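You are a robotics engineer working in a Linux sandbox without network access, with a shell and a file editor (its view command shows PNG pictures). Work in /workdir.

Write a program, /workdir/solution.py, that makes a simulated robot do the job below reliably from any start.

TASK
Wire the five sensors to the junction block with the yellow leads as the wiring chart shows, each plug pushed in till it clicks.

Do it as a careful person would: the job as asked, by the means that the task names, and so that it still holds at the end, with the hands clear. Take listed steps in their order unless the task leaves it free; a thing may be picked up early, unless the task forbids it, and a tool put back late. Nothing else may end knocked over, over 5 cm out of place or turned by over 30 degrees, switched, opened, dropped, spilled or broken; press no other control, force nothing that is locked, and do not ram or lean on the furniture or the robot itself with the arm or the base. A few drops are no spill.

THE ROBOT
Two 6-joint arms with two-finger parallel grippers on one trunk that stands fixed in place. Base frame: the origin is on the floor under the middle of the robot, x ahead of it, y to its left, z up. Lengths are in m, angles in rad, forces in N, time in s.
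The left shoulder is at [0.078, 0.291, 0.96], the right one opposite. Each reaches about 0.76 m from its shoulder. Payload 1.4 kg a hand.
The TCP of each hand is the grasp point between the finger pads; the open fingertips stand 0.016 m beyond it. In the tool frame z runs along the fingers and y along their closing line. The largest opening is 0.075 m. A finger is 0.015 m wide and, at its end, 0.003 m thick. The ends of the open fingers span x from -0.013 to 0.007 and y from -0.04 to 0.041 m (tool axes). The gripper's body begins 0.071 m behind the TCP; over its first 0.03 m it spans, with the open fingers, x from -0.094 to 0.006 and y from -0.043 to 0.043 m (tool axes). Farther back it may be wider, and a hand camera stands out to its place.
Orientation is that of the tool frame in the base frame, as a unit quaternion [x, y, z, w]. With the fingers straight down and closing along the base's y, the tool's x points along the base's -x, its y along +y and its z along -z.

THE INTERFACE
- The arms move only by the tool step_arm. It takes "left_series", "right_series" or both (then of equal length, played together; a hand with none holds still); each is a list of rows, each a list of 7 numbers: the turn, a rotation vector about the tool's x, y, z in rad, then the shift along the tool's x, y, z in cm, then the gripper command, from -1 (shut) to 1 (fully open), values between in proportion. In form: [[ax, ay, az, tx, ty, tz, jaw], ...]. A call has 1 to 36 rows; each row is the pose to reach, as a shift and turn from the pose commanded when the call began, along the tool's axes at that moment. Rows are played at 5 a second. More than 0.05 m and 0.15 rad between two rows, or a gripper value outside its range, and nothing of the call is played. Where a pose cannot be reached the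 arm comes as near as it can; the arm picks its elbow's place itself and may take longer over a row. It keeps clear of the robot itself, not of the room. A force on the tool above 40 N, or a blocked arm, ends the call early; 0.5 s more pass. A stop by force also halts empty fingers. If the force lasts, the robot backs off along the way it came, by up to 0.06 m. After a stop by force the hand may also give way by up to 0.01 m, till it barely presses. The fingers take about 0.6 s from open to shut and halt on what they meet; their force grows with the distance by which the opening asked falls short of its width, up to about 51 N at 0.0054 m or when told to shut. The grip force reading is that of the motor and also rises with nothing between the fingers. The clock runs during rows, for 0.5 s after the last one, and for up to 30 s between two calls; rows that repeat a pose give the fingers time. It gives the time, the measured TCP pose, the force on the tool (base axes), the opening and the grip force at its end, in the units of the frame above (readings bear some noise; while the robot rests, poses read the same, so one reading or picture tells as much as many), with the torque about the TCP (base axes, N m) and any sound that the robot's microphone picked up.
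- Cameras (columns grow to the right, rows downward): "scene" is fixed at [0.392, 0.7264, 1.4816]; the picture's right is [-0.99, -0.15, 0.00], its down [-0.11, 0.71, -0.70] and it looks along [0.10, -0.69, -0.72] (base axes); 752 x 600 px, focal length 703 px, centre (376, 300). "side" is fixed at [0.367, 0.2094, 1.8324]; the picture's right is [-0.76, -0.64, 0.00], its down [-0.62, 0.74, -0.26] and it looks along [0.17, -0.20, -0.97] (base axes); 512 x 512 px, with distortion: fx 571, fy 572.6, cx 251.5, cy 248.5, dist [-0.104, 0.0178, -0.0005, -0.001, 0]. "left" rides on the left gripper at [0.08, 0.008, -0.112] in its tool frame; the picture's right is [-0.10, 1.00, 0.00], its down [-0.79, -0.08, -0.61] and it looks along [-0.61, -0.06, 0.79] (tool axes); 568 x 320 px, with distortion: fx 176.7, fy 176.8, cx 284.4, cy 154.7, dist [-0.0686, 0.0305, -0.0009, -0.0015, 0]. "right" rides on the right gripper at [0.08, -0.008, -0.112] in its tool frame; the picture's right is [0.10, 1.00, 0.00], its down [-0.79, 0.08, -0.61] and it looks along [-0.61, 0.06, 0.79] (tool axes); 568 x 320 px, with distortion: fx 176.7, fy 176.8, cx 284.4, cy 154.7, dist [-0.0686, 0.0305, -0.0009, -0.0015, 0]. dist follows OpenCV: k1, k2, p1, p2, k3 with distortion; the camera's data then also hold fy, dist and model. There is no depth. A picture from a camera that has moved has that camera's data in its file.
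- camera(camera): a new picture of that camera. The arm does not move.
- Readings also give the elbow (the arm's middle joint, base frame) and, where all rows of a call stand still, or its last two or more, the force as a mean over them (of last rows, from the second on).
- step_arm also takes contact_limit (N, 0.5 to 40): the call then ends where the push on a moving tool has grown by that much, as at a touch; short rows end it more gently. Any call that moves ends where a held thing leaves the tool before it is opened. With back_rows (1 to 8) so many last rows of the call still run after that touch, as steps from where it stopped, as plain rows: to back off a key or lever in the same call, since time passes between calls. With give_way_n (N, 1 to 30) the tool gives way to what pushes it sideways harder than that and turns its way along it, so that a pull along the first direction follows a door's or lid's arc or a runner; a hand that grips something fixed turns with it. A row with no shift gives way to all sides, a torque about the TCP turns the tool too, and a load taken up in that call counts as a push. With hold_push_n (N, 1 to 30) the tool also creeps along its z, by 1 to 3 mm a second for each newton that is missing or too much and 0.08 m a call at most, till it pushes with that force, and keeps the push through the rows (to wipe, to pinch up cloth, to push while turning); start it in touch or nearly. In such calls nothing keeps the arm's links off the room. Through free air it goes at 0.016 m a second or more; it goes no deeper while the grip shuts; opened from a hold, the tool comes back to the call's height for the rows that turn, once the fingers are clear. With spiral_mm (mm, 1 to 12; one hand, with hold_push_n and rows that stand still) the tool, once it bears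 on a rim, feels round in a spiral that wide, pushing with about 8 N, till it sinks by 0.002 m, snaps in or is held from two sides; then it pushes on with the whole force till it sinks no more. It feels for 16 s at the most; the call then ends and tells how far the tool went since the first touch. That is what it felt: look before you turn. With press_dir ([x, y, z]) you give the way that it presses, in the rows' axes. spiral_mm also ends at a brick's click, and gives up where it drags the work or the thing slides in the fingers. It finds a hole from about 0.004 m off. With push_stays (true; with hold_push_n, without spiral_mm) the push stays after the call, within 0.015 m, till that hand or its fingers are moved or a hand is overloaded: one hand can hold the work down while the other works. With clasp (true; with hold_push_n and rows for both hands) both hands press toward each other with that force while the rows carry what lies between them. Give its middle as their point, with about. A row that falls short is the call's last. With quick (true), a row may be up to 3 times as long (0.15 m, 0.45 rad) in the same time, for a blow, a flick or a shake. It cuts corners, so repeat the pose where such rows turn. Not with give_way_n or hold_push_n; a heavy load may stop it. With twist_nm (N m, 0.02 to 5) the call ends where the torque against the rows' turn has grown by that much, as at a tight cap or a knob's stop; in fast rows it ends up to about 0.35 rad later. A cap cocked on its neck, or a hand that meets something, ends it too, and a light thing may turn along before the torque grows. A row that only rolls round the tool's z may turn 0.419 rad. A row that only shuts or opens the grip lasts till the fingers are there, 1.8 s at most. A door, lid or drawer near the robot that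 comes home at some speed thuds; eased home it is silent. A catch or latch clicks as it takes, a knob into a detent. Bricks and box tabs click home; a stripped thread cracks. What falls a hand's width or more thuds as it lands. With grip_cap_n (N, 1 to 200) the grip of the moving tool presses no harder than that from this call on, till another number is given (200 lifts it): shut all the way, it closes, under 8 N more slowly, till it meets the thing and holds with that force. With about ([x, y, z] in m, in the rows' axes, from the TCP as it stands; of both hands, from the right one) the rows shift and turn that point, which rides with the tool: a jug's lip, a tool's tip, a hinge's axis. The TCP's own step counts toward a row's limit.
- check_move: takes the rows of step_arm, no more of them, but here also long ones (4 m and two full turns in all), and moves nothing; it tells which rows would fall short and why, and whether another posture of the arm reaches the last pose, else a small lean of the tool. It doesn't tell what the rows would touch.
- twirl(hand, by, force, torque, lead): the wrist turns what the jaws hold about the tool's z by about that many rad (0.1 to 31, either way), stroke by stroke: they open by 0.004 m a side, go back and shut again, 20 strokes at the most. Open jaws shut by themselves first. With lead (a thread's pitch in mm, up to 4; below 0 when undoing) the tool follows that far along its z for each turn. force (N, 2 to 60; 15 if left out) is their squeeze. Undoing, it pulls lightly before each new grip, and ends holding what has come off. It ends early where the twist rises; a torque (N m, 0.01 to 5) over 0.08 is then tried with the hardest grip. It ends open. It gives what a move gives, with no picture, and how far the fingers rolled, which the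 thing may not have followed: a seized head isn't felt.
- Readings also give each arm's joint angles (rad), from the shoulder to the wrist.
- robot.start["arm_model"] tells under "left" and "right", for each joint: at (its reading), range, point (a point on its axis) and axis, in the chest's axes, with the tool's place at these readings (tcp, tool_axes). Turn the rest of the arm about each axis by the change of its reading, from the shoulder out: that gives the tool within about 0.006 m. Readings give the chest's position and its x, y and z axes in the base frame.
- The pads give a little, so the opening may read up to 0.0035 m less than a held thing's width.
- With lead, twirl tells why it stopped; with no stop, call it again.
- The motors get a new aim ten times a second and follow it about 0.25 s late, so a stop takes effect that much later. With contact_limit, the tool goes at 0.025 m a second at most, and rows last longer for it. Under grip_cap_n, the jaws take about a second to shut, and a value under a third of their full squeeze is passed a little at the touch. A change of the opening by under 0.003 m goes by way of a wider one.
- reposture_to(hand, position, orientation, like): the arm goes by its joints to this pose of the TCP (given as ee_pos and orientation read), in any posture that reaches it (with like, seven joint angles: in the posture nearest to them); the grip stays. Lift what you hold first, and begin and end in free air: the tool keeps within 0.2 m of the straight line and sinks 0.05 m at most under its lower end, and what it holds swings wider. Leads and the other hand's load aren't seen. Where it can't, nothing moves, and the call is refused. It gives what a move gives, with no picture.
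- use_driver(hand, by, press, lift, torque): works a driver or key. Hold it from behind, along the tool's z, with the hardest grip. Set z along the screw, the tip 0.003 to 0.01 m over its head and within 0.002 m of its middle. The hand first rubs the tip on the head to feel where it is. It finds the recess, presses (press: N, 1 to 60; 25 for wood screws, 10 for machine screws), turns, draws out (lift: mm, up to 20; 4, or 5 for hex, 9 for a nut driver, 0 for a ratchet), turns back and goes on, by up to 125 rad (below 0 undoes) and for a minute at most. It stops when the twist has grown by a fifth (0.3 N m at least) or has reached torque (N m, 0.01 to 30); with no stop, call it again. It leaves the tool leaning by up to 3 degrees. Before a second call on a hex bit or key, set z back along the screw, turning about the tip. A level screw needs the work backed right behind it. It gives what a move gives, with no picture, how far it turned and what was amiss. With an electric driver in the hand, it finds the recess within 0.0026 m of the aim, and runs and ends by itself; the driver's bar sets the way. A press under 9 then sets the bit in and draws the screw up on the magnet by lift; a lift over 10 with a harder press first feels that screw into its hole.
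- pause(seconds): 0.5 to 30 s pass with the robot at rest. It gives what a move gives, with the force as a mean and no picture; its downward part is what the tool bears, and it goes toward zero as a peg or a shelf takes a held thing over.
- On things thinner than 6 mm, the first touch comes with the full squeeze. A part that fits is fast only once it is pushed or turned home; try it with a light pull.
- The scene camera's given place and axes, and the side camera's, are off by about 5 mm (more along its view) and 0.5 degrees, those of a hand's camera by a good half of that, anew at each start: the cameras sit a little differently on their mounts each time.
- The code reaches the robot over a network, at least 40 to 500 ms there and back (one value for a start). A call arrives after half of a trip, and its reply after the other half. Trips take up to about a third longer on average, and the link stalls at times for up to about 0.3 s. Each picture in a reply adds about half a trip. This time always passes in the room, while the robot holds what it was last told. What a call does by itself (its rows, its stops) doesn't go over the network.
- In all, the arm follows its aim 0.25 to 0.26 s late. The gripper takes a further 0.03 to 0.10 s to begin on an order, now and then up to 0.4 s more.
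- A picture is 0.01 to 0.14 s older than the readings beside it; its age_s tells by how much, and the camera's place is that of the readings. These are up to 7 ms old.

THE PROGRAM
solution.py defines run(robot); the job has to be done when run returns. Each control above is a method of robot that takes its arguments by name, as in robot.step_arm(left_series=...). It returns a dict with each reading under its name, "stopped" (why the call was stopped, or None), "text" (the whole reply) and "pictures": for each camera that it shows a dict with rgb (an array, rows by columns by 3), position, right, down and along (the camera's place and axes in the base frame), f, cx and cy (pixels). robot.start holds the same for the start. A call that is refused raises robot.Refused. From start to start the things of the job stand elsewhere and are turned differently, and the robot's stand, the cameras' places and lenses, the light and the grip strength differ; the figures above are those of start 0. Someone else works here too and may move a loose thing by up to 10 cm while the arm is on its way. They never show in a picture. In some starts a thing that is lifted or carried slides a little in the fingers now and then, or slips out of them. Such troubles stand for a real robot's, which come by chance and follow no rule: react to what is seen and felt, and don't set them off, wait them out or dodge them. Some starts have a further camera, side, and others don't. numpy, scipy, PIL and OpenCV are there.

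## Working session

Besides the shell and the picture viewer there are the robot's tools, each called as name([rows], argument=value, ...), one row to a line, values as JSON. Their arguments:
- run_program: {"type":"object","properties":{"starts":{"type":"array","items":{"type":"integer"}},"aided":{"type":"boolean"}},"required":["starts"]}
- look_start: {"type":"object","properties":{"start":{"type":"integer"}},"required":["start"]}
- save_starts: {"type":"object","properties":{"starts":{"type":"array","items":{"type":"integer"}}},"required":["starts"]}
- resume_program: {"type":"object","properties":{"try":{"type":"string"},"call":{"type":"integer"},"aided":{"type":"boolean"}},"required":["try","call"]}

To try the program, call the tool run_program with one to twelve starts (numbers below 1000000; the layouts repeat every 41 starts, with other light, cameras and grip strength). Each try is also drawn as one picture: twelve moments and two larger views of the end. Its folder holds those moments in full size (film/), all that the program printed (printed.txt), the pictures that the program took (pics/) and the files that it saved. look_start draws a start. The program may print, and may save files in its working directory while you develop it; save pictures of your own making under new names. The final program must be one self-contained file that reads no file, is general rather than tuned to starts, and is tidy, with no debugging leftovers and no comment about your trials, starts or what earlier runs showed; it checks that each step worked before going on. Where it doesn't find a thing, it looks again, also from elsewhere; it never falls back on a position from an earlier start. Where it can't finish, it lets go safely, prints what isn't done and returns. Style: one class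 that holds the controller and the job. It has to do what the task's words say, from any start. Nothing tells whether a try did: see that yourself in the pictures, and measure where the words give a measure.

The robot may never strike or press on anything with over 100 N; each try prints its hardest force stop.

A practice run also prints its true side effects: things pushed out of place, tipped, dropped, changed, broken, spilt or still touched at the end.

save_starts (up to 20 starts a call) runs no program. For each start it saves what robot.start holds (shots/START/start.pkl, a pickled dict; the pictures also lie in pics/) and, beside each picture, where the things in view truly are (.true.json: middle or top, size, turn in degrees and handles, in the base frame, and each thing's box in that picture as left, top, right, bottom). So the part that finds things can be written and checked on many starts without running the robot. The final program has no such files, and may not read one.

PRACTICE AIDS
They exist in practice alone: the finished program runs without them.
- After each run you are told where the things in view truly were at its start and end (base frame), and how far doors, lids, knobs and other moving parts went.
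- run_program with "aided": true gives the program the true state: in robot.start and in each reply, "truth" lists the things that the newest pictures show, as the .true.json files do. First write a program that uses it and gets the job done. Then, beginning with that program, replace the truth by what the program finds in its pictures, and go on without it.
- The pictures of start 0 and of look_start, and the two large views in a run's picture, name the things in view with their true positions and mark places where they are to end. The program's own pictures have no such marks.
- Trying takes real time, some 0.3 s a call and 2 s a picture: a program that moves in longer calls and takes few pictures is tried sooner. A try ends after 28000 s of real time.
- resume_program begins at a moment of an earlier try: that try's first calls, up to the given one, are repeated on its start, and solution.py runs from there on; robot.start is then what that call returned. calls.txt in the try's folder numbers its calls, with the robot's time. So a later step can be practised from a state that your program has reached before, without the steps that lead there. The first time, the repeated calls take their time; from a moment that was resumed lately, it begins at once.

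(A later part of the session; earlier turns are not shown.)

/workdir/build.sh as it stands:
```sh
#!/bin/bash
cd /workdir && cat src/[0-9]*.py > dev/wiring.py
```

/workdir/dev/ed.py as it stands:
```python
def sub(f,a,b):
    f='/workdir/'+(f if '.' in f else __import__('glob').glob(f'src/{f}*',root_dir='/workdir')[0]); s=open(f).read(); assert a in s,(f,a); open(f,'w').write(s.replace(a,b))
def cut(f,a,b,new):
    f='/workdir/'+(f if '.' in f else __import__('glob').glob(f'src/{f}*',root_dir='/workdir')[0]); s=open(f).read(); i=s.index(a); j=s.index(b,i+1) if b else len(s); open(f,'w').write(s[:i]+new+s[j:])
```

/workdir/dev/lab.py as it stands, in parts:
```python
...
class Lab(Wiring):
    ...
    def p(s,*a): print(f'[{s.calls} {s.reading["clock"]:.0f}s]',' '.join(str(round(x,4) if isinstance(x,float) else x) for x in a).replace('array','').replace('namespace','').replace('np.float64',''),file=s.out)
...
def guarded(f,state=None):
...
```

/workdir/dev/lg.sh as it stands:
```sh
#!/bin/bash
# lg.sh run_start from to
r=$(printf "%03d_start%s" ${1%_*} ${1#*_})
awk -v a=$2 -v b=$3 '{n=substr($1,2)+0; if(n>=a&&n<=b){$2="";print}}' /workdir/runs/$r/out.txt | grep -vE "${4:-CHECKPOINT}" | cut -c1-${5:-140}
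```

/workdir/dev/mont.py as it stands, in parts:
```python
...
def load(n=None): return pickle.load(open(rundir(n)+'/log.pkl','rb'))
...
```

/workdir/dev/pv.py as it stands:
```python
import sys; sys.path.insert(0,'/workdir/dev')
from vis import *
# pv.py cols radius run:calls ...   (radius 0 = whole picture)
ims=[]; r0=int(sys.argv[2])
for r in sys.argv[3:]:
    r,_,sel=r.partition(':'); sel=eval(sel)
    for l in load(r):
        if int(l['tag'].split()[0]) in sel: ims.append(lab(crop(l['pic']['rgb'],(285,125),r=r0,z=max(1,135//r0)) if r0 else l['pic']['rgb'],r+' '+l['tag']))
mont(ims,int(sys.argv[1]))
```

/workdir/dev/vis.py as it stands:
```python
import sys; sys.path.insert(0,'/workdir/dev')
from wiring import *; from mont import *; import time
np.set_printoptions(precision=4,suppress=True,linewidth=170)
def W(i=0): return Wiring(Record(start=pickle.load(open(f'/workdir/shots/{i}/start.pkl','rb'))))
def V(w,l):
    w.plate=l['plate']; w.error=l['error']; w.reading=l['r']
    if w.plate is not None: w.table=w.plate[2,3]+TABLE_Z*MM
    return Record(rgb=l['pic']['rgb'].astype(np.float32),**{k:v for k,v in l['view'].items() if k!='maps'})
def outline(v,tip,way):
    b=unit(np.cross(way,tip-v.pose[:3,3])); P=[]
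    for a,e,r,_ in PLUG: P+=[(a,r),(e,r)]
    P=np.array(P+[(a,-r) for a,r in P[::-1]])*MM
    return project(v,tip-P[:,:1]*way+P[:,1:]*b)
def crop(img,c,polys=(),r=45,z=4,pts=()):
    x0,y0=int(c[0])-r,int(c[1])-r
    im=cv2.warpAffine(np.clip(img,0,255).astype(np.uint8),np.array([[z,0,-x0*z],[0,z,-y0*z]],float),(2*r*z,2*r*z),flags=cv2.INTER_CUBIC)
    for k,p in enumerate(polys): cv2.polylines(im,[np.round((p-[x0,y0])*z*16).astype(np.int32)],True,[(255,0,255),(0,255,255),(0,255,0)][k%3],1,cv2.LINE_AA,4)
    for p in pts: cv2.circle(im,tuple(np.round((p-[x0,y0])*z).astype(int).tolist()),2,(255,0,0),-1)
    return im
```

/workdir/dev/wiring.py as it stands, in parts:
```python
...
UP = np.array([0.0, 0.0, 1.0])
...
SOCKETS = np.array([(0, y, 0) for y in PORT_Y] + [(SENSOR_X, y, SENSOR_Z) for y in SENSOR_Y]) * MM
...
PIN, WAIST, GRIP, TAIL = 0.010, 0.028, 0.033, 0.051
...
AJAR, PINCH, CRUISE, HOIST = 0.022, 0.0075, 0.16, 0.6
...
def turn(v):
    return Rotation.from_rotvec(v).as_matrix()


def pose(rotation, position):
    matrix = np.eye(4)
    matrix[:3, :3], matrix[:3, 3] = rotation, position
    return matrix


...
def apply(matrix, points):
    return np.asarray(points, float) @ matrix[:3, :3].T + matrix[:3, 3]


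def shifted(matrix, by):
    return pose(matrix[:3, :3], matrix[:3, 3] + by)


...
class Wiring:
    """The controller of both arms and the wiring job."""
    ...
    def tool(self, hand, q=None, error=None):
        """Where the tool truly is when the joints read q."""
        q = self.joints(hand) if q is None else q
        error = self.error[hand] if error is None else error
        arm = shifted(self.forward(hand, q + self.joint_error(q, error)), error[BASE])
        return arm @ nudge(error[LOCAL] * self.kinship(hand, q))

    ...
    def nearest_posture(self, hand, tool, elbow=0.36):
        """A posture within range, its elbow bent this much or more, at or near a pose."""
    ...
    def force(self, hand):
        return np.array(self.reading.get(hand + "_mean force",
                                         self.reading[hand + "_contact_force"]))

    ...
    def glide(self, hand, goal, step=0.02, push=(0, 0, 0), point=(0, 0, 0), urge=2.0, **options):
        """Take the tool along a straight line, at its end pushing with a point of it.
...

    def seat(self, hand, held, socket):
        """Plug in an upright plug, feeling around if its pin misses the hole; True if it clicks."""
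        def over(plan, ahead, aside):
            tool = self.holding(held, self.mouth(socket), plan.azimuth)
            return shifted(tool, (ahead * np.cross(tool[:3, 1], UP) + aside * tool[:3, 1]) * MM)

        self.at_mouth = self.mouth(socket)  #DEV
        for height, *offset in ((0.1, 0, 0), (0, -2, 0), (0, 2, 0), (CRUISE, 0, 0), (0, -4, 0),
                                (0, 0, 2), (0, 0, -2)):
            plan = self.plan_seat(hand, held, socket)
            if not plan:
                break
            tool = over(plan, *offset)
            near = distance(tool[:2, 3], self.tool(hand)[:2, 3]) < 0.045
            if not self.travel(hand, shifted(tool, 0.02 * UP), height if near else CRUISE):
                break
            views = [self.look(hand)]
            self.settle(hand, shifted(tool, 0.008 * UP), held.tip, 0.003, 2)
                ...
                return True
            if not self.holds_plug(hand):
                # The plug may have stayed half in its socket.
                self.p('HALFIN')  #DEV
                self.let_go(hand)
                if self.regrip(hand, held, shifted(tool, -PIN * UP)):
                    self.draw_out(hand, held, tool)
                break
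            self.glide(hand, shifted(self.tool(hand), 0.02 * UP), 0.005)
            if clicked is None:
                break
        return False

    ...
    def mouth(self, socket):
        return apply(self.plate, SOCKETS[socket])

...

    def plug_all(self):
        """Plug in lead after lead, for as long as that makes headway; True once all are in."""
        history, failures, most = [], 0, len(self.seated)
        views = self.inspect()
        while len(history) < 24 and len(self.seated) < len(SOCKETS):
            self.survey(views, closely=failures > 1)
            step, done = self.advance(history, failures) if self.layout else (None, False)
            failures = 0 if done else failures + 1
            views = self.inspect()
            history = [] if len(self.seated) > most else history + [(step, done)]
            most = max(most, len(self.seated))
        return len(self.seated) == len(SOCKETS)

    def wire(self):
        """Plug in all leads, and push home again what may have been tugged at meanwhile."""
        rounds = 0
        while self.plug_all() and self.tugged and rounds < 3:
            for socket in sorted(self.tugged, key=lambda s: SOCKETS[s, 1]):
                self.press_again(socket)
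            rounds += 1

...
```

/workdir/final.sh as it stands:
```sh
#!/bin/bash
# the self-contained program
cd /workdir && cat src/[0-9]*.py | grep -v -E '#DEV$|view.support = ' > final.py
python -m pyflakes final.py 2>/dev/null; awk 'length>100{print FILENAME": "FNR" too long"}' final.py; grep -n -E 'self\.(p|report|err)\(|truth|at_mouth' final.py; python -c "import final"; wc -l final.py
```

View /workdir/tmp/m.png

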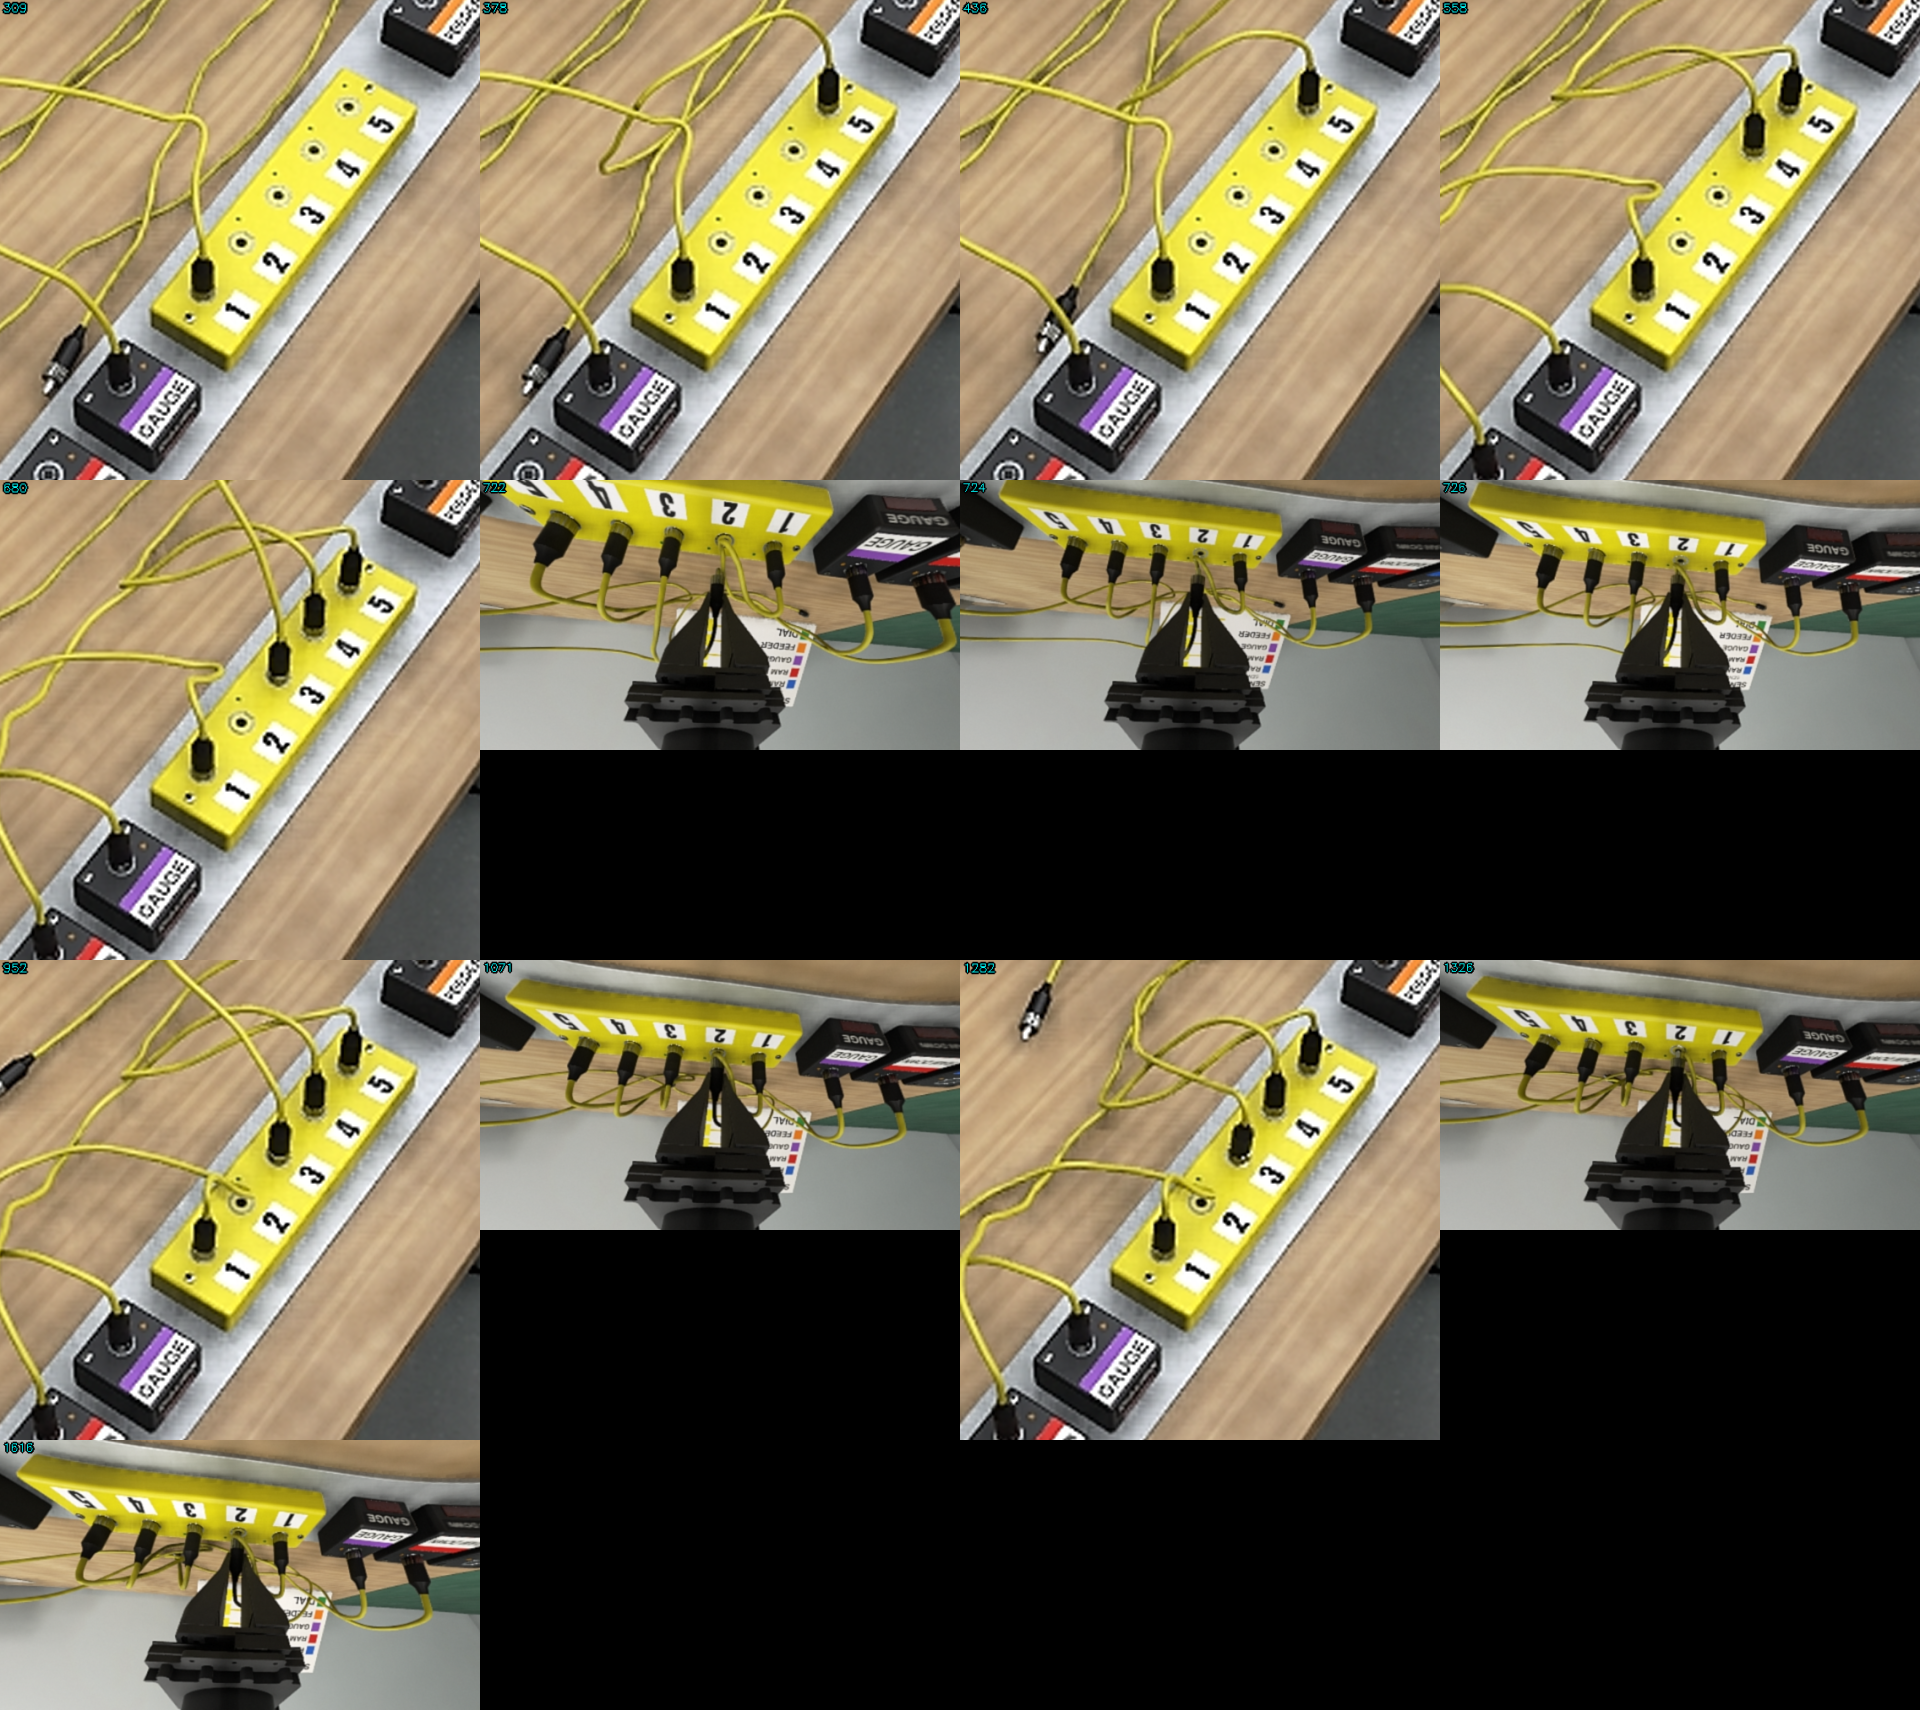

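```bash
cd /workdir; dev/lg.sh 67_615 640 854 'pick fit|look|felt|over est|again est|CLEAR|press 1[67]' 110 | head -50; dev/lg.sh 67_623 559 720 'pick fit|press|felt| est ' 220 | head -30; C=$(grep "touch est\|failed est" runs/067_start615/out.txt | awk -F'[[ ]' '$2>640 && $2<850{print $2}' | head -8 | tr '\n' ','); python dev/pv.py 4 45 "67_615:[$C]"
```

```text
[640  walled est [12.2 -0.4 33.4] 22 0.17 tilt 2
[659  touch est [12.2 -0.4 33.4] 22 0.17 tilt 0
[660  press 4 [-0.2 -1.7 0.8] [0.2 1.7 9.2]
[661  press 9 [-1.3 -0.5 0. ] [ 0.7 1. 12. ]
[662  press 15 [-2.4 -1.6 -1.8] [-1. -0.6 14.5]
[667  press 20 [-2. -2.8 -4. ] [ 2.5 2.9 19.7]
[668  failed est [12.2 -0.4 33.4] 22 0.17 tilt 1
[669  press 1 [ 2.5 -1.7 1.9] [-0.7 -0.8 1.5]
[684  touch est [12.2 -0.4 33.4] 22 0.17 tilt 0
[685  press 4 [-3.4 0.3 -0.1] [2.4 1.4 6.1]
[686  press 9 [-4. 0.6 -1.6] [ 1.9 1.7 11.5]
[687  press 15 [-4.3 -0.2 -2.4] [ 2.7 2.4 13.6]
[692  press 20 [-5.7 -2.8 -5.1] [ 1.3 2.7 18.5]
[693  failed est [12.2 -0.4 33.4] 22 0.17 tilt 1
[694  press 1 [-1.1 -1.5 0.8] [1. 0.4 3. ]
[704  touch est [12.2 -0.4 33.4] 22 0.17 tilt 0
[705  press 4 [ 0.6 1.6 -0.5] [-1.8 -0.8 3.8]
[706  press 9 [ 1.1 1.2 -1.1] [4.9 4.5 8.6]
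[707  press 15 [-0.5 1.7 -3. ] [ 2.8 2.5 12.3]
[712  press 20 [ 2.7 -1. -7.5] [ 1.6 1.6 18.9]
[713  failed est [12.2 -0.4 33.4] 22 0.17 tilt 1
[714  press 1 [ 5.9 0.3 -2.5] [1.2 1.7 1.5]
[736  touch est [12.2 -0.4 33.4] 22 0.17 tilt 0
[737  press 4 [-0.6 -0.6 -0.4] [3.4 3. 5.1]
[738  press 9 [-1. -1.2 -1.8] [2.2 2. 8.3]
[739  press 15 [-2.4 -1.1 -3.3] [ 0.5 0.3 13.8]
[744  press 20 [-2.7 -1.9 -5. ] [ 1.5 1.8 18.5]
[745  failed est [12.2 -0.4 33.4] 22 0.17 tilt 1
[746  press 1 [ 0.2 -1.3 -0.1] [-1.6 -1. 1.2]
[762  touch est [12.2 -0.4 33.4] 22 0.17 tilt 0
[763  press 4 [-4.3 -0.5 -1.7] [-4. -2.5 4.9]
[764  press 9 [-6. 0.8 -2.4] [-0.4 -0.1 8.9]
[765  press 15 [-6.9 0.4 -3.6] [ 0.8 2.1 13.9]
[766  failed est [12.2 -0.4 33.4] 22 0.17 tilt 0
[767  press 1 [-5.4 1.5 -0.6] [-1. -1.4 1.3]
[788  touch est [12.2 -0.4 33.4] 22 0.17 tilt 0
[789  press 4 [-2.1 3.7 -1.5] [-1. -0.9 6.8]
[790  press 9 [-2.1 3.3 -2.9] [ 1.1 1. 12.6]
[791  press 15 [-3.1 3.5 -3.6] [ 1.9 1.9 14.7]
[796  press 20 [-4.1 1.5 -6.8] [ 2.2 1.9 18.8]
[797  failed est [12.2 -0.4 33.4] 22 0.17 tilt 1
[798  press 1 [ 0.2 2.8 -1. ] [-0.1 -0.7 2.3]
[824  touch est [12.2 -0.4 33.4] 22 0.17 tilt 0
[825  press 4 [ 0.8 -2.4 -2.1] [-2.1 -2.2 4.6]
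[826  press 9 [-0.4 -1.5 -2.8] [3.4 1.2 8.8]
[827  press 15 [-2.1 -1.6 -5.3] [-0.7 -1.9 14.9]
[832  press 20 [-1.9 -3.6 -7.5] [ 1.3 1.5 19.6]
[833  failed est [12.2 -0.4 33.4] 22 0.17 tilt 1
[834  press 1 [ 2.4 -2.3 -1.8] [-0.2 0.1 3.3]
[835  ASIDE [ 0.0828 -0.3483 -0.0156] 0.0122
[559  survey 1 sure 0s
[559  PLUG 1 [ 0.25 -0.3545 -0.0255] [-0.0397 -0.9992 0. ] ('right', (0.0), 0.35, (0.0))
[565  look right False [14. 21.] [ 0. -0. -0.] [-0. -0. -0.]
[572  landed [ 3.4 0.4 -3.1] [ 0.2 -0.2 0.1] [-2.1 0.1 0.2]
[573  gentle 0.0131 [ 3.8 0.3 -4. ] [ 0.1 -0.4 0.3]
[574  shut 0.0122 51.3 [ 4. 0.5 -4.1] [ 0.1 -0.4 0.3]
[576  look right False [15. 32.] [ 0. -0. -0.] [-0. -0. -0.]
[576  pivot plan (1, 0, 0.18)
[588  pivot 4.4 [19.8 17.9 11.9 5.2 2.9 -2.6 -4.4] 5.7
[612  >> step_arm heard: snap
[617  CHECKPOINT None
[618  FAINT 0 0.32035518
[618  survey 1 sure margin 21 0s
[618  PLUG 5 [ 0.2948 0.2272 -0.0255] [-0.0354 0.9994 0. ] ('left', (-0.25), 0.25, (-0.26))
[621  look left False [ 7. 18.] [-0. -0. 0.] [ 0. -0. 0.]
[624  look left False [0. 0.] [-0. -0. 0.] [0. 0. 0.]
[629  landed [ 0.2 0.5 -2.1] [0.1 0.2 0.1] [-4.5 2. 3.3]
[630  pushed [-1. -2.1 -1.7] [-0.1 0.1 -0.1]
[631  gentle 0.0134 [-0.5 -0.2 -2.5] [ 0.1 0.1 -0.2]
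[632  shut 0.0126 56.2 [-0.5 -0.4 -2.5] [ 0.1 0.1 -0.2]
[634  look left False [0. 0.] [-0. -0. 0.] [0. 0. 0.]
[634  pivot plan (5, 0, 0.38)
[644  pivot 3.2 [21.8 12.6 5.9 -1.9 -1.5] 4.9
[665  >> step_arm heard: snap
[669  CLEAR 0.7
[679  CHECKPOINT None
[680  FAINT 0 0.32041162
[680  AGAIN 8 right
[688  around [-0.8 -0.9 -1. ] [ 0. 0.4 -0. ] [-0.3 0.7 0. ]
[689  gripped 0.0122 [-1. 0.5 -1.2] [0.1 0.5 0.1] [-0.54 -0.18 2.51]
```

View /workdir/tmp/m.png

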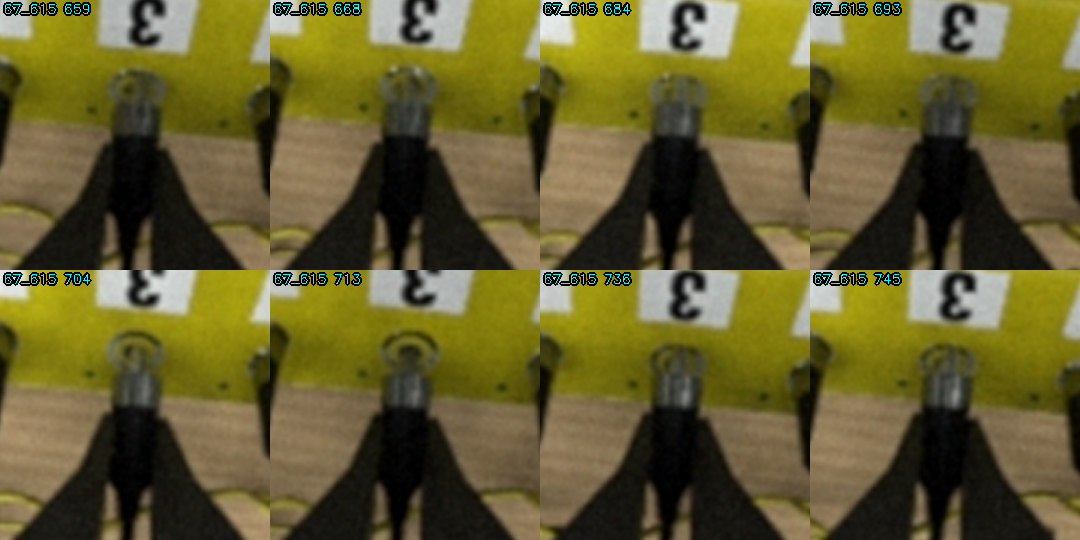

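```bash
cd /workdir && grep -n "def nearest_posture" -A22 src/10_kin.py; sed -n 46,80p src/00_head.py; grep ">>" runs/067_start623/out.txt | grep -v heard | cut -c1-200 | head -4; dev/lg.sh 67_617 345 392 'pick fit|felt' 130 | head -14; grep -n "def inspect" -A28 src/60_survey.py; sed -n 1,12p src/00_head.py
```

```text
BLACK, METAL, CABLE = range(3)
PLUG = ((0, 10, 2.2, METAL), (10, 19, 6.3, METAL), (19, 40.5, 5.8, BLACK), (40.5, 51, 3.1, BLACK),
        (51, 59, 2, CABLE))
PLUG_RADIUS, PIN_RADIUS, CABLE_RADIUS, LEAD = 0.0065, 0.0022, 0.002, 0.504
PIN, WAIST, GRIP, TAIL = 0.010, 0.028, 0.033, 0.051

# The hand in its tool frame.
FINGER_APEX = np.array([0.006, 0.0387, 0.0145])
FINGER = np.array([(7, 0, 15), (-4, 0, 15), (7, 3, 15), (7, 0, -60), (7, 30, -50),
                   (-94, 0, -50)]) * MM
HOOKS = np.array([(0, 0, 0), (-90, 0, -100), (87, 0, -135)]) * MM
WRIST = np.array([-0.044, 0, -0.12])
AJAR, PINCH, CRUISE, HOIST = 0.022, 0.0075, 0.16, 0.6
LIGHT, GENTLE, FIRM = 3, 6, 200

# How a plug is pushed home: the force of each push, and how far the hand nods and rolls in it.
PUSHES = ((4, 0, 0), (9, 0, 0), (15, 0, 0), (16, 0.12, 0), (16, -0.12, 0), (17, 0, 0.1),
          (17, 0, -0.1), (20, 0, 0))

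# The trunk and the arms' pedestals as boxes, from the chest.
TRUNK = np.array([(-0.2, -0.44, -0.2, 0.16, 0.44, -0.097), (0, 0.25, -0.2, 0.11, 0.35, 0.04),
                  (0, -0.35, -0.2, 0.11, -0.25, 0.04)])
JOINT_STIFFNESS = np.array([80, 80, 80, 12, 12, 12])
JOINT_LAG = np.array([0.005, 0.012, 0.009, 0.010, 0.009, 0.007])

# What is calibrated for each arm, and the spread expected of it.
BASE, OFFSET, SAG, MOUNT, LOCAL = (slice(0, 3), slice(3, 9), slice(9, 13), slice(13, 19),
                                   slice(19, 25))
SPREAD = np.r_[[0.012] * 3, 0.015, 0.01, 0.015, 0.035, 0.025, 0.05, [0.008] * 4,
               0.003, 0.003, 0.004, [0.007] * 3, [0.0012] * 3, [0.004] * 3]


def unit(v):
    v = np.asarray(v, float)
    return v / np.maximum(np.linalg.norm(v, axis=-1, keepdims=True), 1e-12)
[440 820s]    >> step_arm left hand out of reach, approached as far as the arm can: row 9 (row 9: joint 4 at its end (1 is at the shoulder); short by 0.01 m and 0.052 rad)
[691 1230s]    >> step_arm right hand out of reach, approached as far as the arm can: row 6 (row 6: the arm would meet the robot's body; short by 0.003 m and 0.017 rad)
[715 1263s]    >> step_arm right hand out of reach, approached as far as the arm can: row 6 (row 6: the arm would meet the robot's body; short by 0.004 m and 0.052 rad)
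[741 1299s]    >> step_arm right hand out of reach, approached as far as the arm can: row 6 (row 6: the arm would meet the robot's body; short by 0.007 m and 0.035 rad)
[349  pivot 3.8 [27. 17.6 7.9 6.3 -0.7 -1.2] 3.6
[351  flat est [11.4 -1.8 42.2] 22 0 tilt 0
[354  walled est [13. -2.7 43.3] 23 0.11 tilt 3
[358  over est [13. -2.7 43.3] 23 0.11 tilt 0
[358  again est [ 8.1 0.9 36.3] 20 0.13 tilt 3
[358  ASIDE [ 0.11 0.3714 -0.0156] 0.0119
[365  CHECKPOINT None
[367  survey 2 UNSURE margin 0 2s
[377  survey 6 UNSURE margin 0 5s
[377  SHIFT [ 0.0438 0.3291 -0.0255] 'left' ((0.0), 0, (-0.13)) [ 0.085 0.38 -0.0255] [-0.2585 0.966 0. ]
[380  CHECKPOINT None
[392  survey 6 UNSURE margin 0 5s
[392  REPLUG [ 0.0335 0.313 -0.0255] 'left' 3
125:    def inspect(self):
126-        """Clear views from the fixed cameras; a socket that looks empty again counts as open."""
127-        self.park_both()
128-        views = [self.look(name) for name in self.cameras]
129-        if views and self.seated:
130-            change = np.mean([np.abs(self.above_sockets(view) - self.empty[view.name])
131-                              for view in views], (0, 2, 3))
132-            socket = min(self.seated, key=lambda s: change[s])
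133-            if change[socket] < 0.35: self.p('FAINT', socket, change[socket])  #DEV
134-            if change[socket] < (0.7 if "pop" in self.sounds else 0.18):
135-                self.p('UNSEATED', socket)  #DEV
136-                self.reopen(socket)
137-        self.sounds = []
138-        return views
139-
140-    def survey(self, views, closely):
141-        """See how the leads lie, by these views and where needed from the hands as well."""
142-        layout = None if closely else self.sort_out(views)
143-        if not (layout and layout.sure):
144-            for hand in HANDS:
145-                views = views + self.look_from(hand, 0.1, [0.32, 0.1])
146-            layout = self.sort_out(views)
147-        self.layout = layout
"""Wire five sensors to the junction block as the wiring chart shows."""
import contextlib
import functools
import itertools
from types import SimpleNamespace as Record

import cv2
import numpy as np
from scipy.optimize import least_squares, linear_sum_assignment
from scipy.spatial.transform import Rotation

HANDS = {"left": 1, "right": -1}
```

```bash
cd /workdir && grep -n "def nearest_posture" -A20 src/*.py | cut -d- -f3-; sed -n 1,32p src/10_kin.py | head -50; grep -n "class Wiring" -A32 src/*.py | cut -d- -f3-; ls runs/067_start616/ | head -20 | tr '\n' ' '
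```

```text
src/15_clear.py:68:    def nearest_posture(self, hand, tool, elbow=0.36):
        """A posture within range, its elbow bent this much or more, at or near a pose."""
        arm = self.links[hand]
        for _ in range(40):
            q = self.posture(hand, tool)
            if self.elbow(hand, q) > elbow:
                break
            tool = shifted(tool, 0.005 * unit((arm.foot - tool[:3, 3]) * [1, 1, 0]))
        return np.clip(q, arm.ranges[:, 0] + 0.03, arm.ranges[:, 1] - 0.03)

    # ---------------------------------------------------------------- kinematics

    def measure_links(self, hand):
        """Link lengths and joint ranges, from the arm model turned to a square posture."""
        model = self.robot.start["arm_model"][hand]
        square = np.array([0, 0, 0, np.pi / 2, 0, np.pi / 2, 0])
        chain, points, ranges = pose(np.eye(3), self.robot.start["chest position"]), [], []
        for joint, along in zip((0, 1, 3, 4, 5, 6), (2, 1, 1, 1, 2, 0)):
            point = apply(chain, model["point"][joint])
            axis = chain[:3, :3] @ unit(model["axis"][joint])
            rotation = turn(axis * (square[joint] - model["at"][joint]))
            chain = pose(rotation, point - rotation @ point) @ chain
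            points.append(point)
            ranges.append(np.sort(np.sign(axis[along]) * (model["range"][joint] - square[joint])))
        ranges[-1] = ranges[-1] + (0.05, -0.05)  # The arm strays near the ends of its last joint.
        fore, tcp = points[3] - points[2], apply(chain, model["tcp"])
        return Record(foot=np.r_[points[0][:2], points[1][2]], shoulder=(points[1] - points[0])[0],
                      upper=(points[2] - points[1])[2], fore=np.hypot(fore[0], fore[2]),
                      bend=np.arctan2(fore[0], fore[2]), wrist=(points[4] - points[3])[0],
                      tool=np.array([points[5][2] - tcp[2], 0, tcp[0] - points[4][0]]),
                      ranges=np.array(ranges))

    def forward(self, hand, q):
        arm = self.links[hand]
        fore, pitch = q[1] + q[2] + arm.bend, q[1] + q[2] + q[3]
        reach = (arm.shoulder + arm.upper * np.sin(q[1]) + arm.fore * np.sin(fore)
                 + arm.wrist * np.cos(pitch))
        height = arm.upper * np.cos(q[1]) + arm.fore * np.cos(fore) - arm.wrist * np.sin(pitch)
        a, b, c, d, e = turn([[0, 0, q[0]], [0, pitch, 0], [0, 0, q[4]], [q[5], 0, 0],
                              [0, np.pi / 2, 0]])
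        rotation = a @ b @ c @ d @ e
src/00_head.py:184:class Wiring:
    """The controller of both arms and the wiring job."""

    def __init__(self, robot):
        self.robot = robot
        self.reading = dict(robot.start)
        self.links = {hand: self.measure_links(hand) for hand in HANDS}
        self.error = {hand: np.zeros(len(SPREAD)) for hand in HANDS}
        self.doubt = {hand: np.diag(SPREAD ** 2) for hand in HANDS}
        self.aim = {hand: self.joints(hand) for hand in HANDS}
        self.load = {hand: np.zeros(6) for hand in HANDS}
        self.pull = {hand: np.zeros(6) for hand in HANDS}
        self.sounds = []
        self.fixed_at = dict(self.aim)
        self.jaw = {hand: 0.075 for hand in HANDS}
        self.pattern = self.plug_pattern()
        self.plate = None
        self.table = None
        self.chart = None
        self.chart_home = None
        self.chart_place = None
        self.cameras = {}
        self.empty = {}
        self.wiring = {}
        self.seated = set()
        self.tugged = set()
        self.handled = np.zeros(3)
        self.wall_misses = np.zeros(len(WALLS))
        self.layout = None
calls.txt film film.png log.pkl out.txt pics printed.txt solution.py state_137.pkl state_184.pkl state_242.pkl state_26.pkl state_28.pkl state_302.pkl state_373.pkl state_424.pkl state_495.pkl state_544.pkl state_605.pkl state_75.pkl 
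```

```bash
cd /workdir && python - <<'EOF'
import sys; sys.path.insert(0,'dev')
from ed import *
sub('00','''# The trunk and the arms' pedestals''','''# The goes at a socket: from what height the hand comes, how far ahead and aside it aims (mm),
# and at what angle it brushes over the socket if something has kept the plug from going home.
GOES = ((0.1, 0, 0, 0), (0, -2, 0, 0.5), (0, 2, 0, -0.5), (CRUISE, 0, 0, 0), (0, -4, 0, 0.3),
        (0, 0, 2, -0.3), (0, 0, -2, 0))

# After so many seconds, the job is given up as soon as it stalls.
PATIENCE = 2400

# The trunk and the arms' pedestals''')
sub('50','''        for height, *offset in ((0.1, 0, 0), (0, -2, 0), (0, 2, 0), (CRUISE, 0, 0), (0, -4, 0),
                                (0, 0, 2), (0, 0, -2)):
''','''        for height, *offset, stroke in GOES:
''')
sub('50','''            self.glide(hand, shifted(self.tool(hand), 0.02 * UP), 0.005)
            if clicked is None:
                break
''','''            pin_in = apply(self.tool(hand), held.tip)[2] < self.mouth(socket)[2] - PIN / 2
            self.glide(hand, shifted(self.tool(hand), 0.02 * UP), 0.005)
            if clicked is None:
                break
            if pin_in:
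                self.brush(hand, tool, turn(stroke * UP) @ self.plate[:3, 0])
''')
sub('50','''    def seat(self, hand, held, socket):''','''    def brush(self, hand, tool, way):
        """Brush any cable off a socket with the plug that is at its mouth in this pose."""
        for along, up in ((-0.02, 0.015), (-0.02, 0.002), (0.05, 0.002), (0.05, 0.04), (0, 0.04)):
            goal = self.nearest_posture(hand, shifted(tool, along * way + up * UP), 0.3)
            self.glide(hand, self.tool(hand, goal), 0.008)
            self.p('BRUSH', np.round(1000 * (self.tool(hand) - tool)[:3, 3], 1), self.force(hand))  #DEV

    def seat(self, hand, held, socket):''')
sub('70','''    def plug_all(self):''','''    def late(self):
        return self.reading["clock"] > PATIENCE

    def plug_all(self):''')
sub('70','''        while len(history) < 24 and len(self.seated) < len(SOCKETS):''','''        while len(history) < (2 if self.late() else 24) and len(self.seated) < len(SOCKETS):''')
sub('70','''self.tugged and rounds < 3:''','''self.tugged and rounds < (1 if self.late() else 3):''')
EOF
./build.sh; ./final.sh; cat > solution.py <<'EOF'
import sys; sys.path.insert(0,'/workdir/dev')
from lab import *
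import wiring
orig=Wiring.push_home; count=[0]
def push_home(s,hand,held,tool):
    count[0]+=1; keep=wiring.PUSHES
    if count[0]==1:
        s.brush(hand,tool,turn(0.5*UP)@s.plate[:3,0]); wiring.PUSHES=keep[:1]
    try: return orig(s,hand,held,tool)
    finally: wiring.PUSHES=keep
Wiring.push_home=push_home
def job(w):
    w.cap=w.calls+8; w.wire()
run=guarded(job,'/workdir/runs/067_start616/state_26.pkl')
EOF
```

```text
2343 final.py
```

resume_program(try="067_start616", call=26)

```text
start 616: the program ran to its end; ended at 195 s after 75 calls; force stops 0; side effects: none; picture: runs/068_start616/film.png
truly, at the start (base frame, m): sensor lead middle [0.427, 0.189, 0.743]; sensor plug middle [0.438, 0.466, 0.747], turned 5.0 degrees; sensor plug middle [0.402, -0.087, 0.747], turned 1.0 degrees; sensor lead middle [0.411, 0.005, 0.746]; sensor plug middle [0.377, 0.275, 0.747], turned 175.0 degrees; sensor plug middle [0.493, -0.258, 0.747], turned 13.0 degrees; sensor lead middle [0.484, 0.271, 0.743]; sensor plug middle [0.471, 0.549, 0.747], turned 11.0 degrees; sensor plug middle [0.499, -0.006, 0.747], turned 8.0 degrees; sensor lead middle [0.466, 0.081, 0.743]; sensor plug middle [0.5, 0.354, 0.747], turned -102.0 degrees; sensor plug middle [0.419, -0.191, 0.747], turned -5.0 degrees; sensor lead middle [0.559, 0.254, 0.743]; sensor plug middle [0.537, 0.53, 0.747], turned 5.0 degrees; sensor plug middle [0.58, -0.023, 0.747], turned 5.0 degrees; spacer sleeve middle [0.342, -0.408, 0.767], turned 180.0 degrees
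truly, at the end (base frame, m): sensor lead middle [0.399, 0.075, 0.794]; sensor plug middle [0.315, 0.056, 0.785], turned 0.0 degrees; sensor plug middle [0.418, -0.117, 0.747], turned -10.0 degrees; sensor lead middle [0.411, 0.005, 0.746]; sensor plug middle [0.377, 0.275, 0.747], turned 175.0 degrees; sensor plug middle [0.493, -0.258, 0.747], turned 13.0 degrees; sensor lead middle [0.484, 0.271, 0.743]; sensor plug middle [0.471, 0.549, 0.747], turned 12.0 degrees; sensor plug middle [0.499, -0.006, 0.747], turned 8.0 degrees; sensor lead middle [0.466, 0.081, 0.743]; sensor plug middle [0.5, 0.354, 0.747], turned -103.0 degrees; sensor plug middle [0.419, -0.191, 0.747], turned 1.0 degrees; sensor lead middle [0.559, 0.254, 0.743]; sensor plug middle [0.537, 0.53, 0.747], turned 5.0 degrees; sensor plug middle [0.58, -0.023, 0.747], turned 5.0 degrees; guide bush middle [0.297, -0.498, 0.753], turned 180.0 degrees
Traceback (most recent call last):
  File "/workdir/dev/lab.py", line 101, in run
    try: f(w)
         ~^^^
  File "solution.py", line 13, in job
    w.cap=w.calls+8; w.wire()
                     ~~~~~~^^
  File "/workdir/dev/wiring.py", line 2365, in wire
    while self.plug_all() and self.tugged and rounds < (1 if self.late() else 3):
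          ~~~~~~~~~~~~~^^
  File "/workdir/dev/wiring.py", line 2357, in plug_all
    views = self.inspect()
  File "/workdir/dev/lab.py", line 43, in inspect
    if s.calls>getattr(s,'cap',1700): raise TimeoutError('call cap')
                                      ^^^^^^^^^^^^^^^^^^^^^^^^^^^^^^
TimeoutError: call cap
```

```bash
cd /workdir; dev/lg.sh 68_616 50 400 'pick fit|look' 150 | head -50
```

```text
[51  flat est [ 4.5 1.3 42.4] 10 0 tilt 1
[54  walled est [ 3.4 0.1 44.1] 12 0.25 tilt 3
[58  over est [ 3.4 0.1 44.1] 12 0.25 tilt 0
[58  again est [ 6.3 -0.3 44.4] 17 0.28 tilt 5
[59  BRUSH [-17.9 -8.1 12.4] [ 2.9 -1.6 -1.4]
[60  BRUSH [-18.1 -10.5 2.6] [0.3 0.3 1.3]
[61  BRUSH [42.3 25. 2.1] [-2.4 1.6 0.2]
[62  BRUSH [41.8 26.1 36.3] [-0.5 -0.2 -1.8]
[63  BRUSH [ 0.6 -1.1 42.4] [ 2.7 -1.9 -0.1]
[75  touch est [ 3.4 0.1 44.1] 12 0.25 tilt 0
[76  press 4 [-0.6 0.4 -1.2] [-1.9 -0.3 2.4]
[77  failed est [ 3.4 0.1 44.1] 12 0.25 tilt 0
[78  press 1 [ 0.1 0.2 -0.5] [ 0.9 -2.4 0.5]
[83  over est [ 3.4 0.1 44.1] 12 0.25 tilt 0
[83  again est [ 6.2 0. 44.6] 16 0.29 tilt 4
[92  touch est [ 3.4 0.1 44.1] 12 0.25 tilt 0
[93  press 4 [-3. -0.3 -0.1] [ 0.7 -0.5 5.4]
[94  press 9 [-3. 0. -0.7] [ 1.4 -0.4 7.2]
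[95  press 15 [-2.9 1.4 -5.6] [ 1.8 -0.6 10.2]
[96  >> step_arm heard: snap
[96  press 16 [-2.7 2.1 -9.7] [-2. 0.2 13.7]
[97  press 19 [ -4. 0.2 -10.5] [ 1.1 -1.1 17.7]
[101  CHECKPOINT None
[101  Traceback (most recent call last):
```

```bash
cd /workdir && ./final.sh && cp final.py solution.py && cp -r src src_bak_069 && awk 'length>100' solution.py | head; grep -nE "self\.p\(|#DEV|self\.report|at_mouth|place0|self\.log\b|tag=|open\(|pickle|truth" solution.py | head; python - <<'EOF'
import ast,builtins,importlib.util,re,symtable,pickle
src=open('/workdir/solution.py').read(); t=ast.parse(src)
spec=importlib.util.spec_from_file_location('s','/workdir/solution.py'); m=importlib.util.module_from_spec(spec); spec.loader.exec_module(m)
A=lambda c:{n.attr for n in ast.walk(t) if isinstance(n,ast.Attribute) and isinstance(n.value,ast.Name) and n.value.id=='self' and isinstance(n.ctx,c)}
print('undefined',A(ast.Load)-A(ast.Store)-set(dir(m.Wiring)))
def walk(s):
    for c in s.get_children():
        for y in c.get_symbols():
            if y.is_global() and not hasattr(m,y.get_name()) and not hasattr(builtins,y.get_name()): print('global?',c.get_name(),y.get_name())
        walk(c)
walk(symtable.symtable(src,'s','exec'))
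w=m.Wiring(m.Record(start=pickle.load(open('/workdir/shots/0/start.pkl','rb')))); print(w.late())
EOF
grep -n "def look" -A16 solution.py | head -24; grep -h "#DEV" src/*.py | grep -v "^ *self\.p(" | cut -c1-150
```

```text
2343 final.py
1641:    def reopen(self, socket):
1728:                self.reopen(socket)
undefined set()
False
639:    def look(self, name, fix=True):
640-        """A new picture; a hand's picture also corrects that arm's calibration."""
641-        view = self.view_of(name, self.robot.camera(camera=name)["pictures"][name])
642-        if name in HANDS and fix:
643-            self.fix_hand(view)
644-        return view
645-
646-    def plate_edges(self):
647-        """Points on the plate's colour edges: place, outward normal, both colours, weight."""
648-        rows = []
649-
650-        def edge(a, b, z, normal, inner, outer, weight, count):
651-            for t in (np.arange(count) + 0.5) / count:
652-                x, y = np.add(a, np.subtract(b, a) * t)
653-                rows.append([x * MM, y * MM, z * MM, *normal, 0, inner, outer, weight])
654-
655-        for y, s in itertools.product(PORT_Y, (1, -1)):
--
1703:    def look_from(self, hand, tilt, asides):
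1704-        """Views from a hand over the plate at these distances from its middle."""
1705-        views, self.jaw[hand] = [], 0.075
1706-        for y in asides:
1707-            place = apply(self.plate, [0.04 + 0.1 * tilt, y * HANDS[hand], CRUISE])
1708-            self.travel(hand, pose(axes((np.sin(tilt), 0, -np.cos(tilt)), (-1, 0, 0)), place))
        seen = []  #DEV
                seen.append(self.tug(hand))  #DEV
        self.place0 = place  #DEV
        self.report(views[0].name, held, 'over'); self.report(views[0].name, seen, 'again')  #DEV
        self.report(hand, self.turned(held, plan.angle), 'flat')  #DEV
        return self.report(hand, self.see_held([view, self.look(hand)], self.turned(held, plan.angle), wall), 'walled' if wall else 'unwalled')  #DEV
        self.look(hand, False); self.report(hand, held, 'touch')  #DEV
        if not clicked: self.look(hand, False); self.report(hand, held, 'failed')  #DEV
        self.at_mouth = self.mouth(socket)  #DEV
            self.at_mouth = self.mouth(socket); self.p('AGAIN', socket, grip[0])  #DEV
            if change[socket] < 0.35: self.p('FAINT', socket, change[socket])  #DEV
            if options[-1][0] <= min(o[0] for o in options): note = (yaw, lean, tilt, apart, room)  #DEV
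        self.report(hand, held, 'lifted')  #DEV
        self.report(hand, held, 'seen')  #DEV
        self.look('scene', tag='top')  #DEV
        self.look('scene', tag='down')  #DEV
        self.at_mouth = mate.waist; self.p('REPLUG', self.on_plate(plug.waist), repr(hand), mate.socket)  #DEV
        self.report(hand, held, 'drawn')  #DEV
```

```bash
cd /workdir && grep -n "def report" -A8 dev/lab.py | cut -c1-220; cmp final.py solution.py && echo same
```

```text
87:    def report(s,h,held,tag):
88-        T=s.tool(h); c=held.tip-0.0225*held.way; out=''
89-        P=[p for l in s.tleads() for p in l if np.linalg.norm(p.c-apply(T,c))<0.02] if s.truth else []
90-        if P: out=f'err {np.round(1000*(apply(np.linalg.inv(T),P[0].c)-c),1)} tilt {P[0].tilt} at {np.round(1000*s.on_plate(P[0].c),1)}'
91-        s.p(tag,'est',np.round(held.tip*1000,1),round(np.degrees(np.arctan2(held.way[0],held.way[2]))),round(getattr(held,'match',0),2),'tilt',round(np.degrees(np.arccos(-T[2,:3]@held.way))),out); return held
92-    def err(s,h,goal):
93-        t=s.tool(h); return np.round((t[:3,3]-goal[:3,3])*1000,1),np.round(np.degrees(Rotation.from_matrix(t[:3,:3]@goal[:3,:3].T).as_rotvec()),1)
94-    def go(s,h,goal,**kw):
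95-        q=s.posture(h,goal)
same
```

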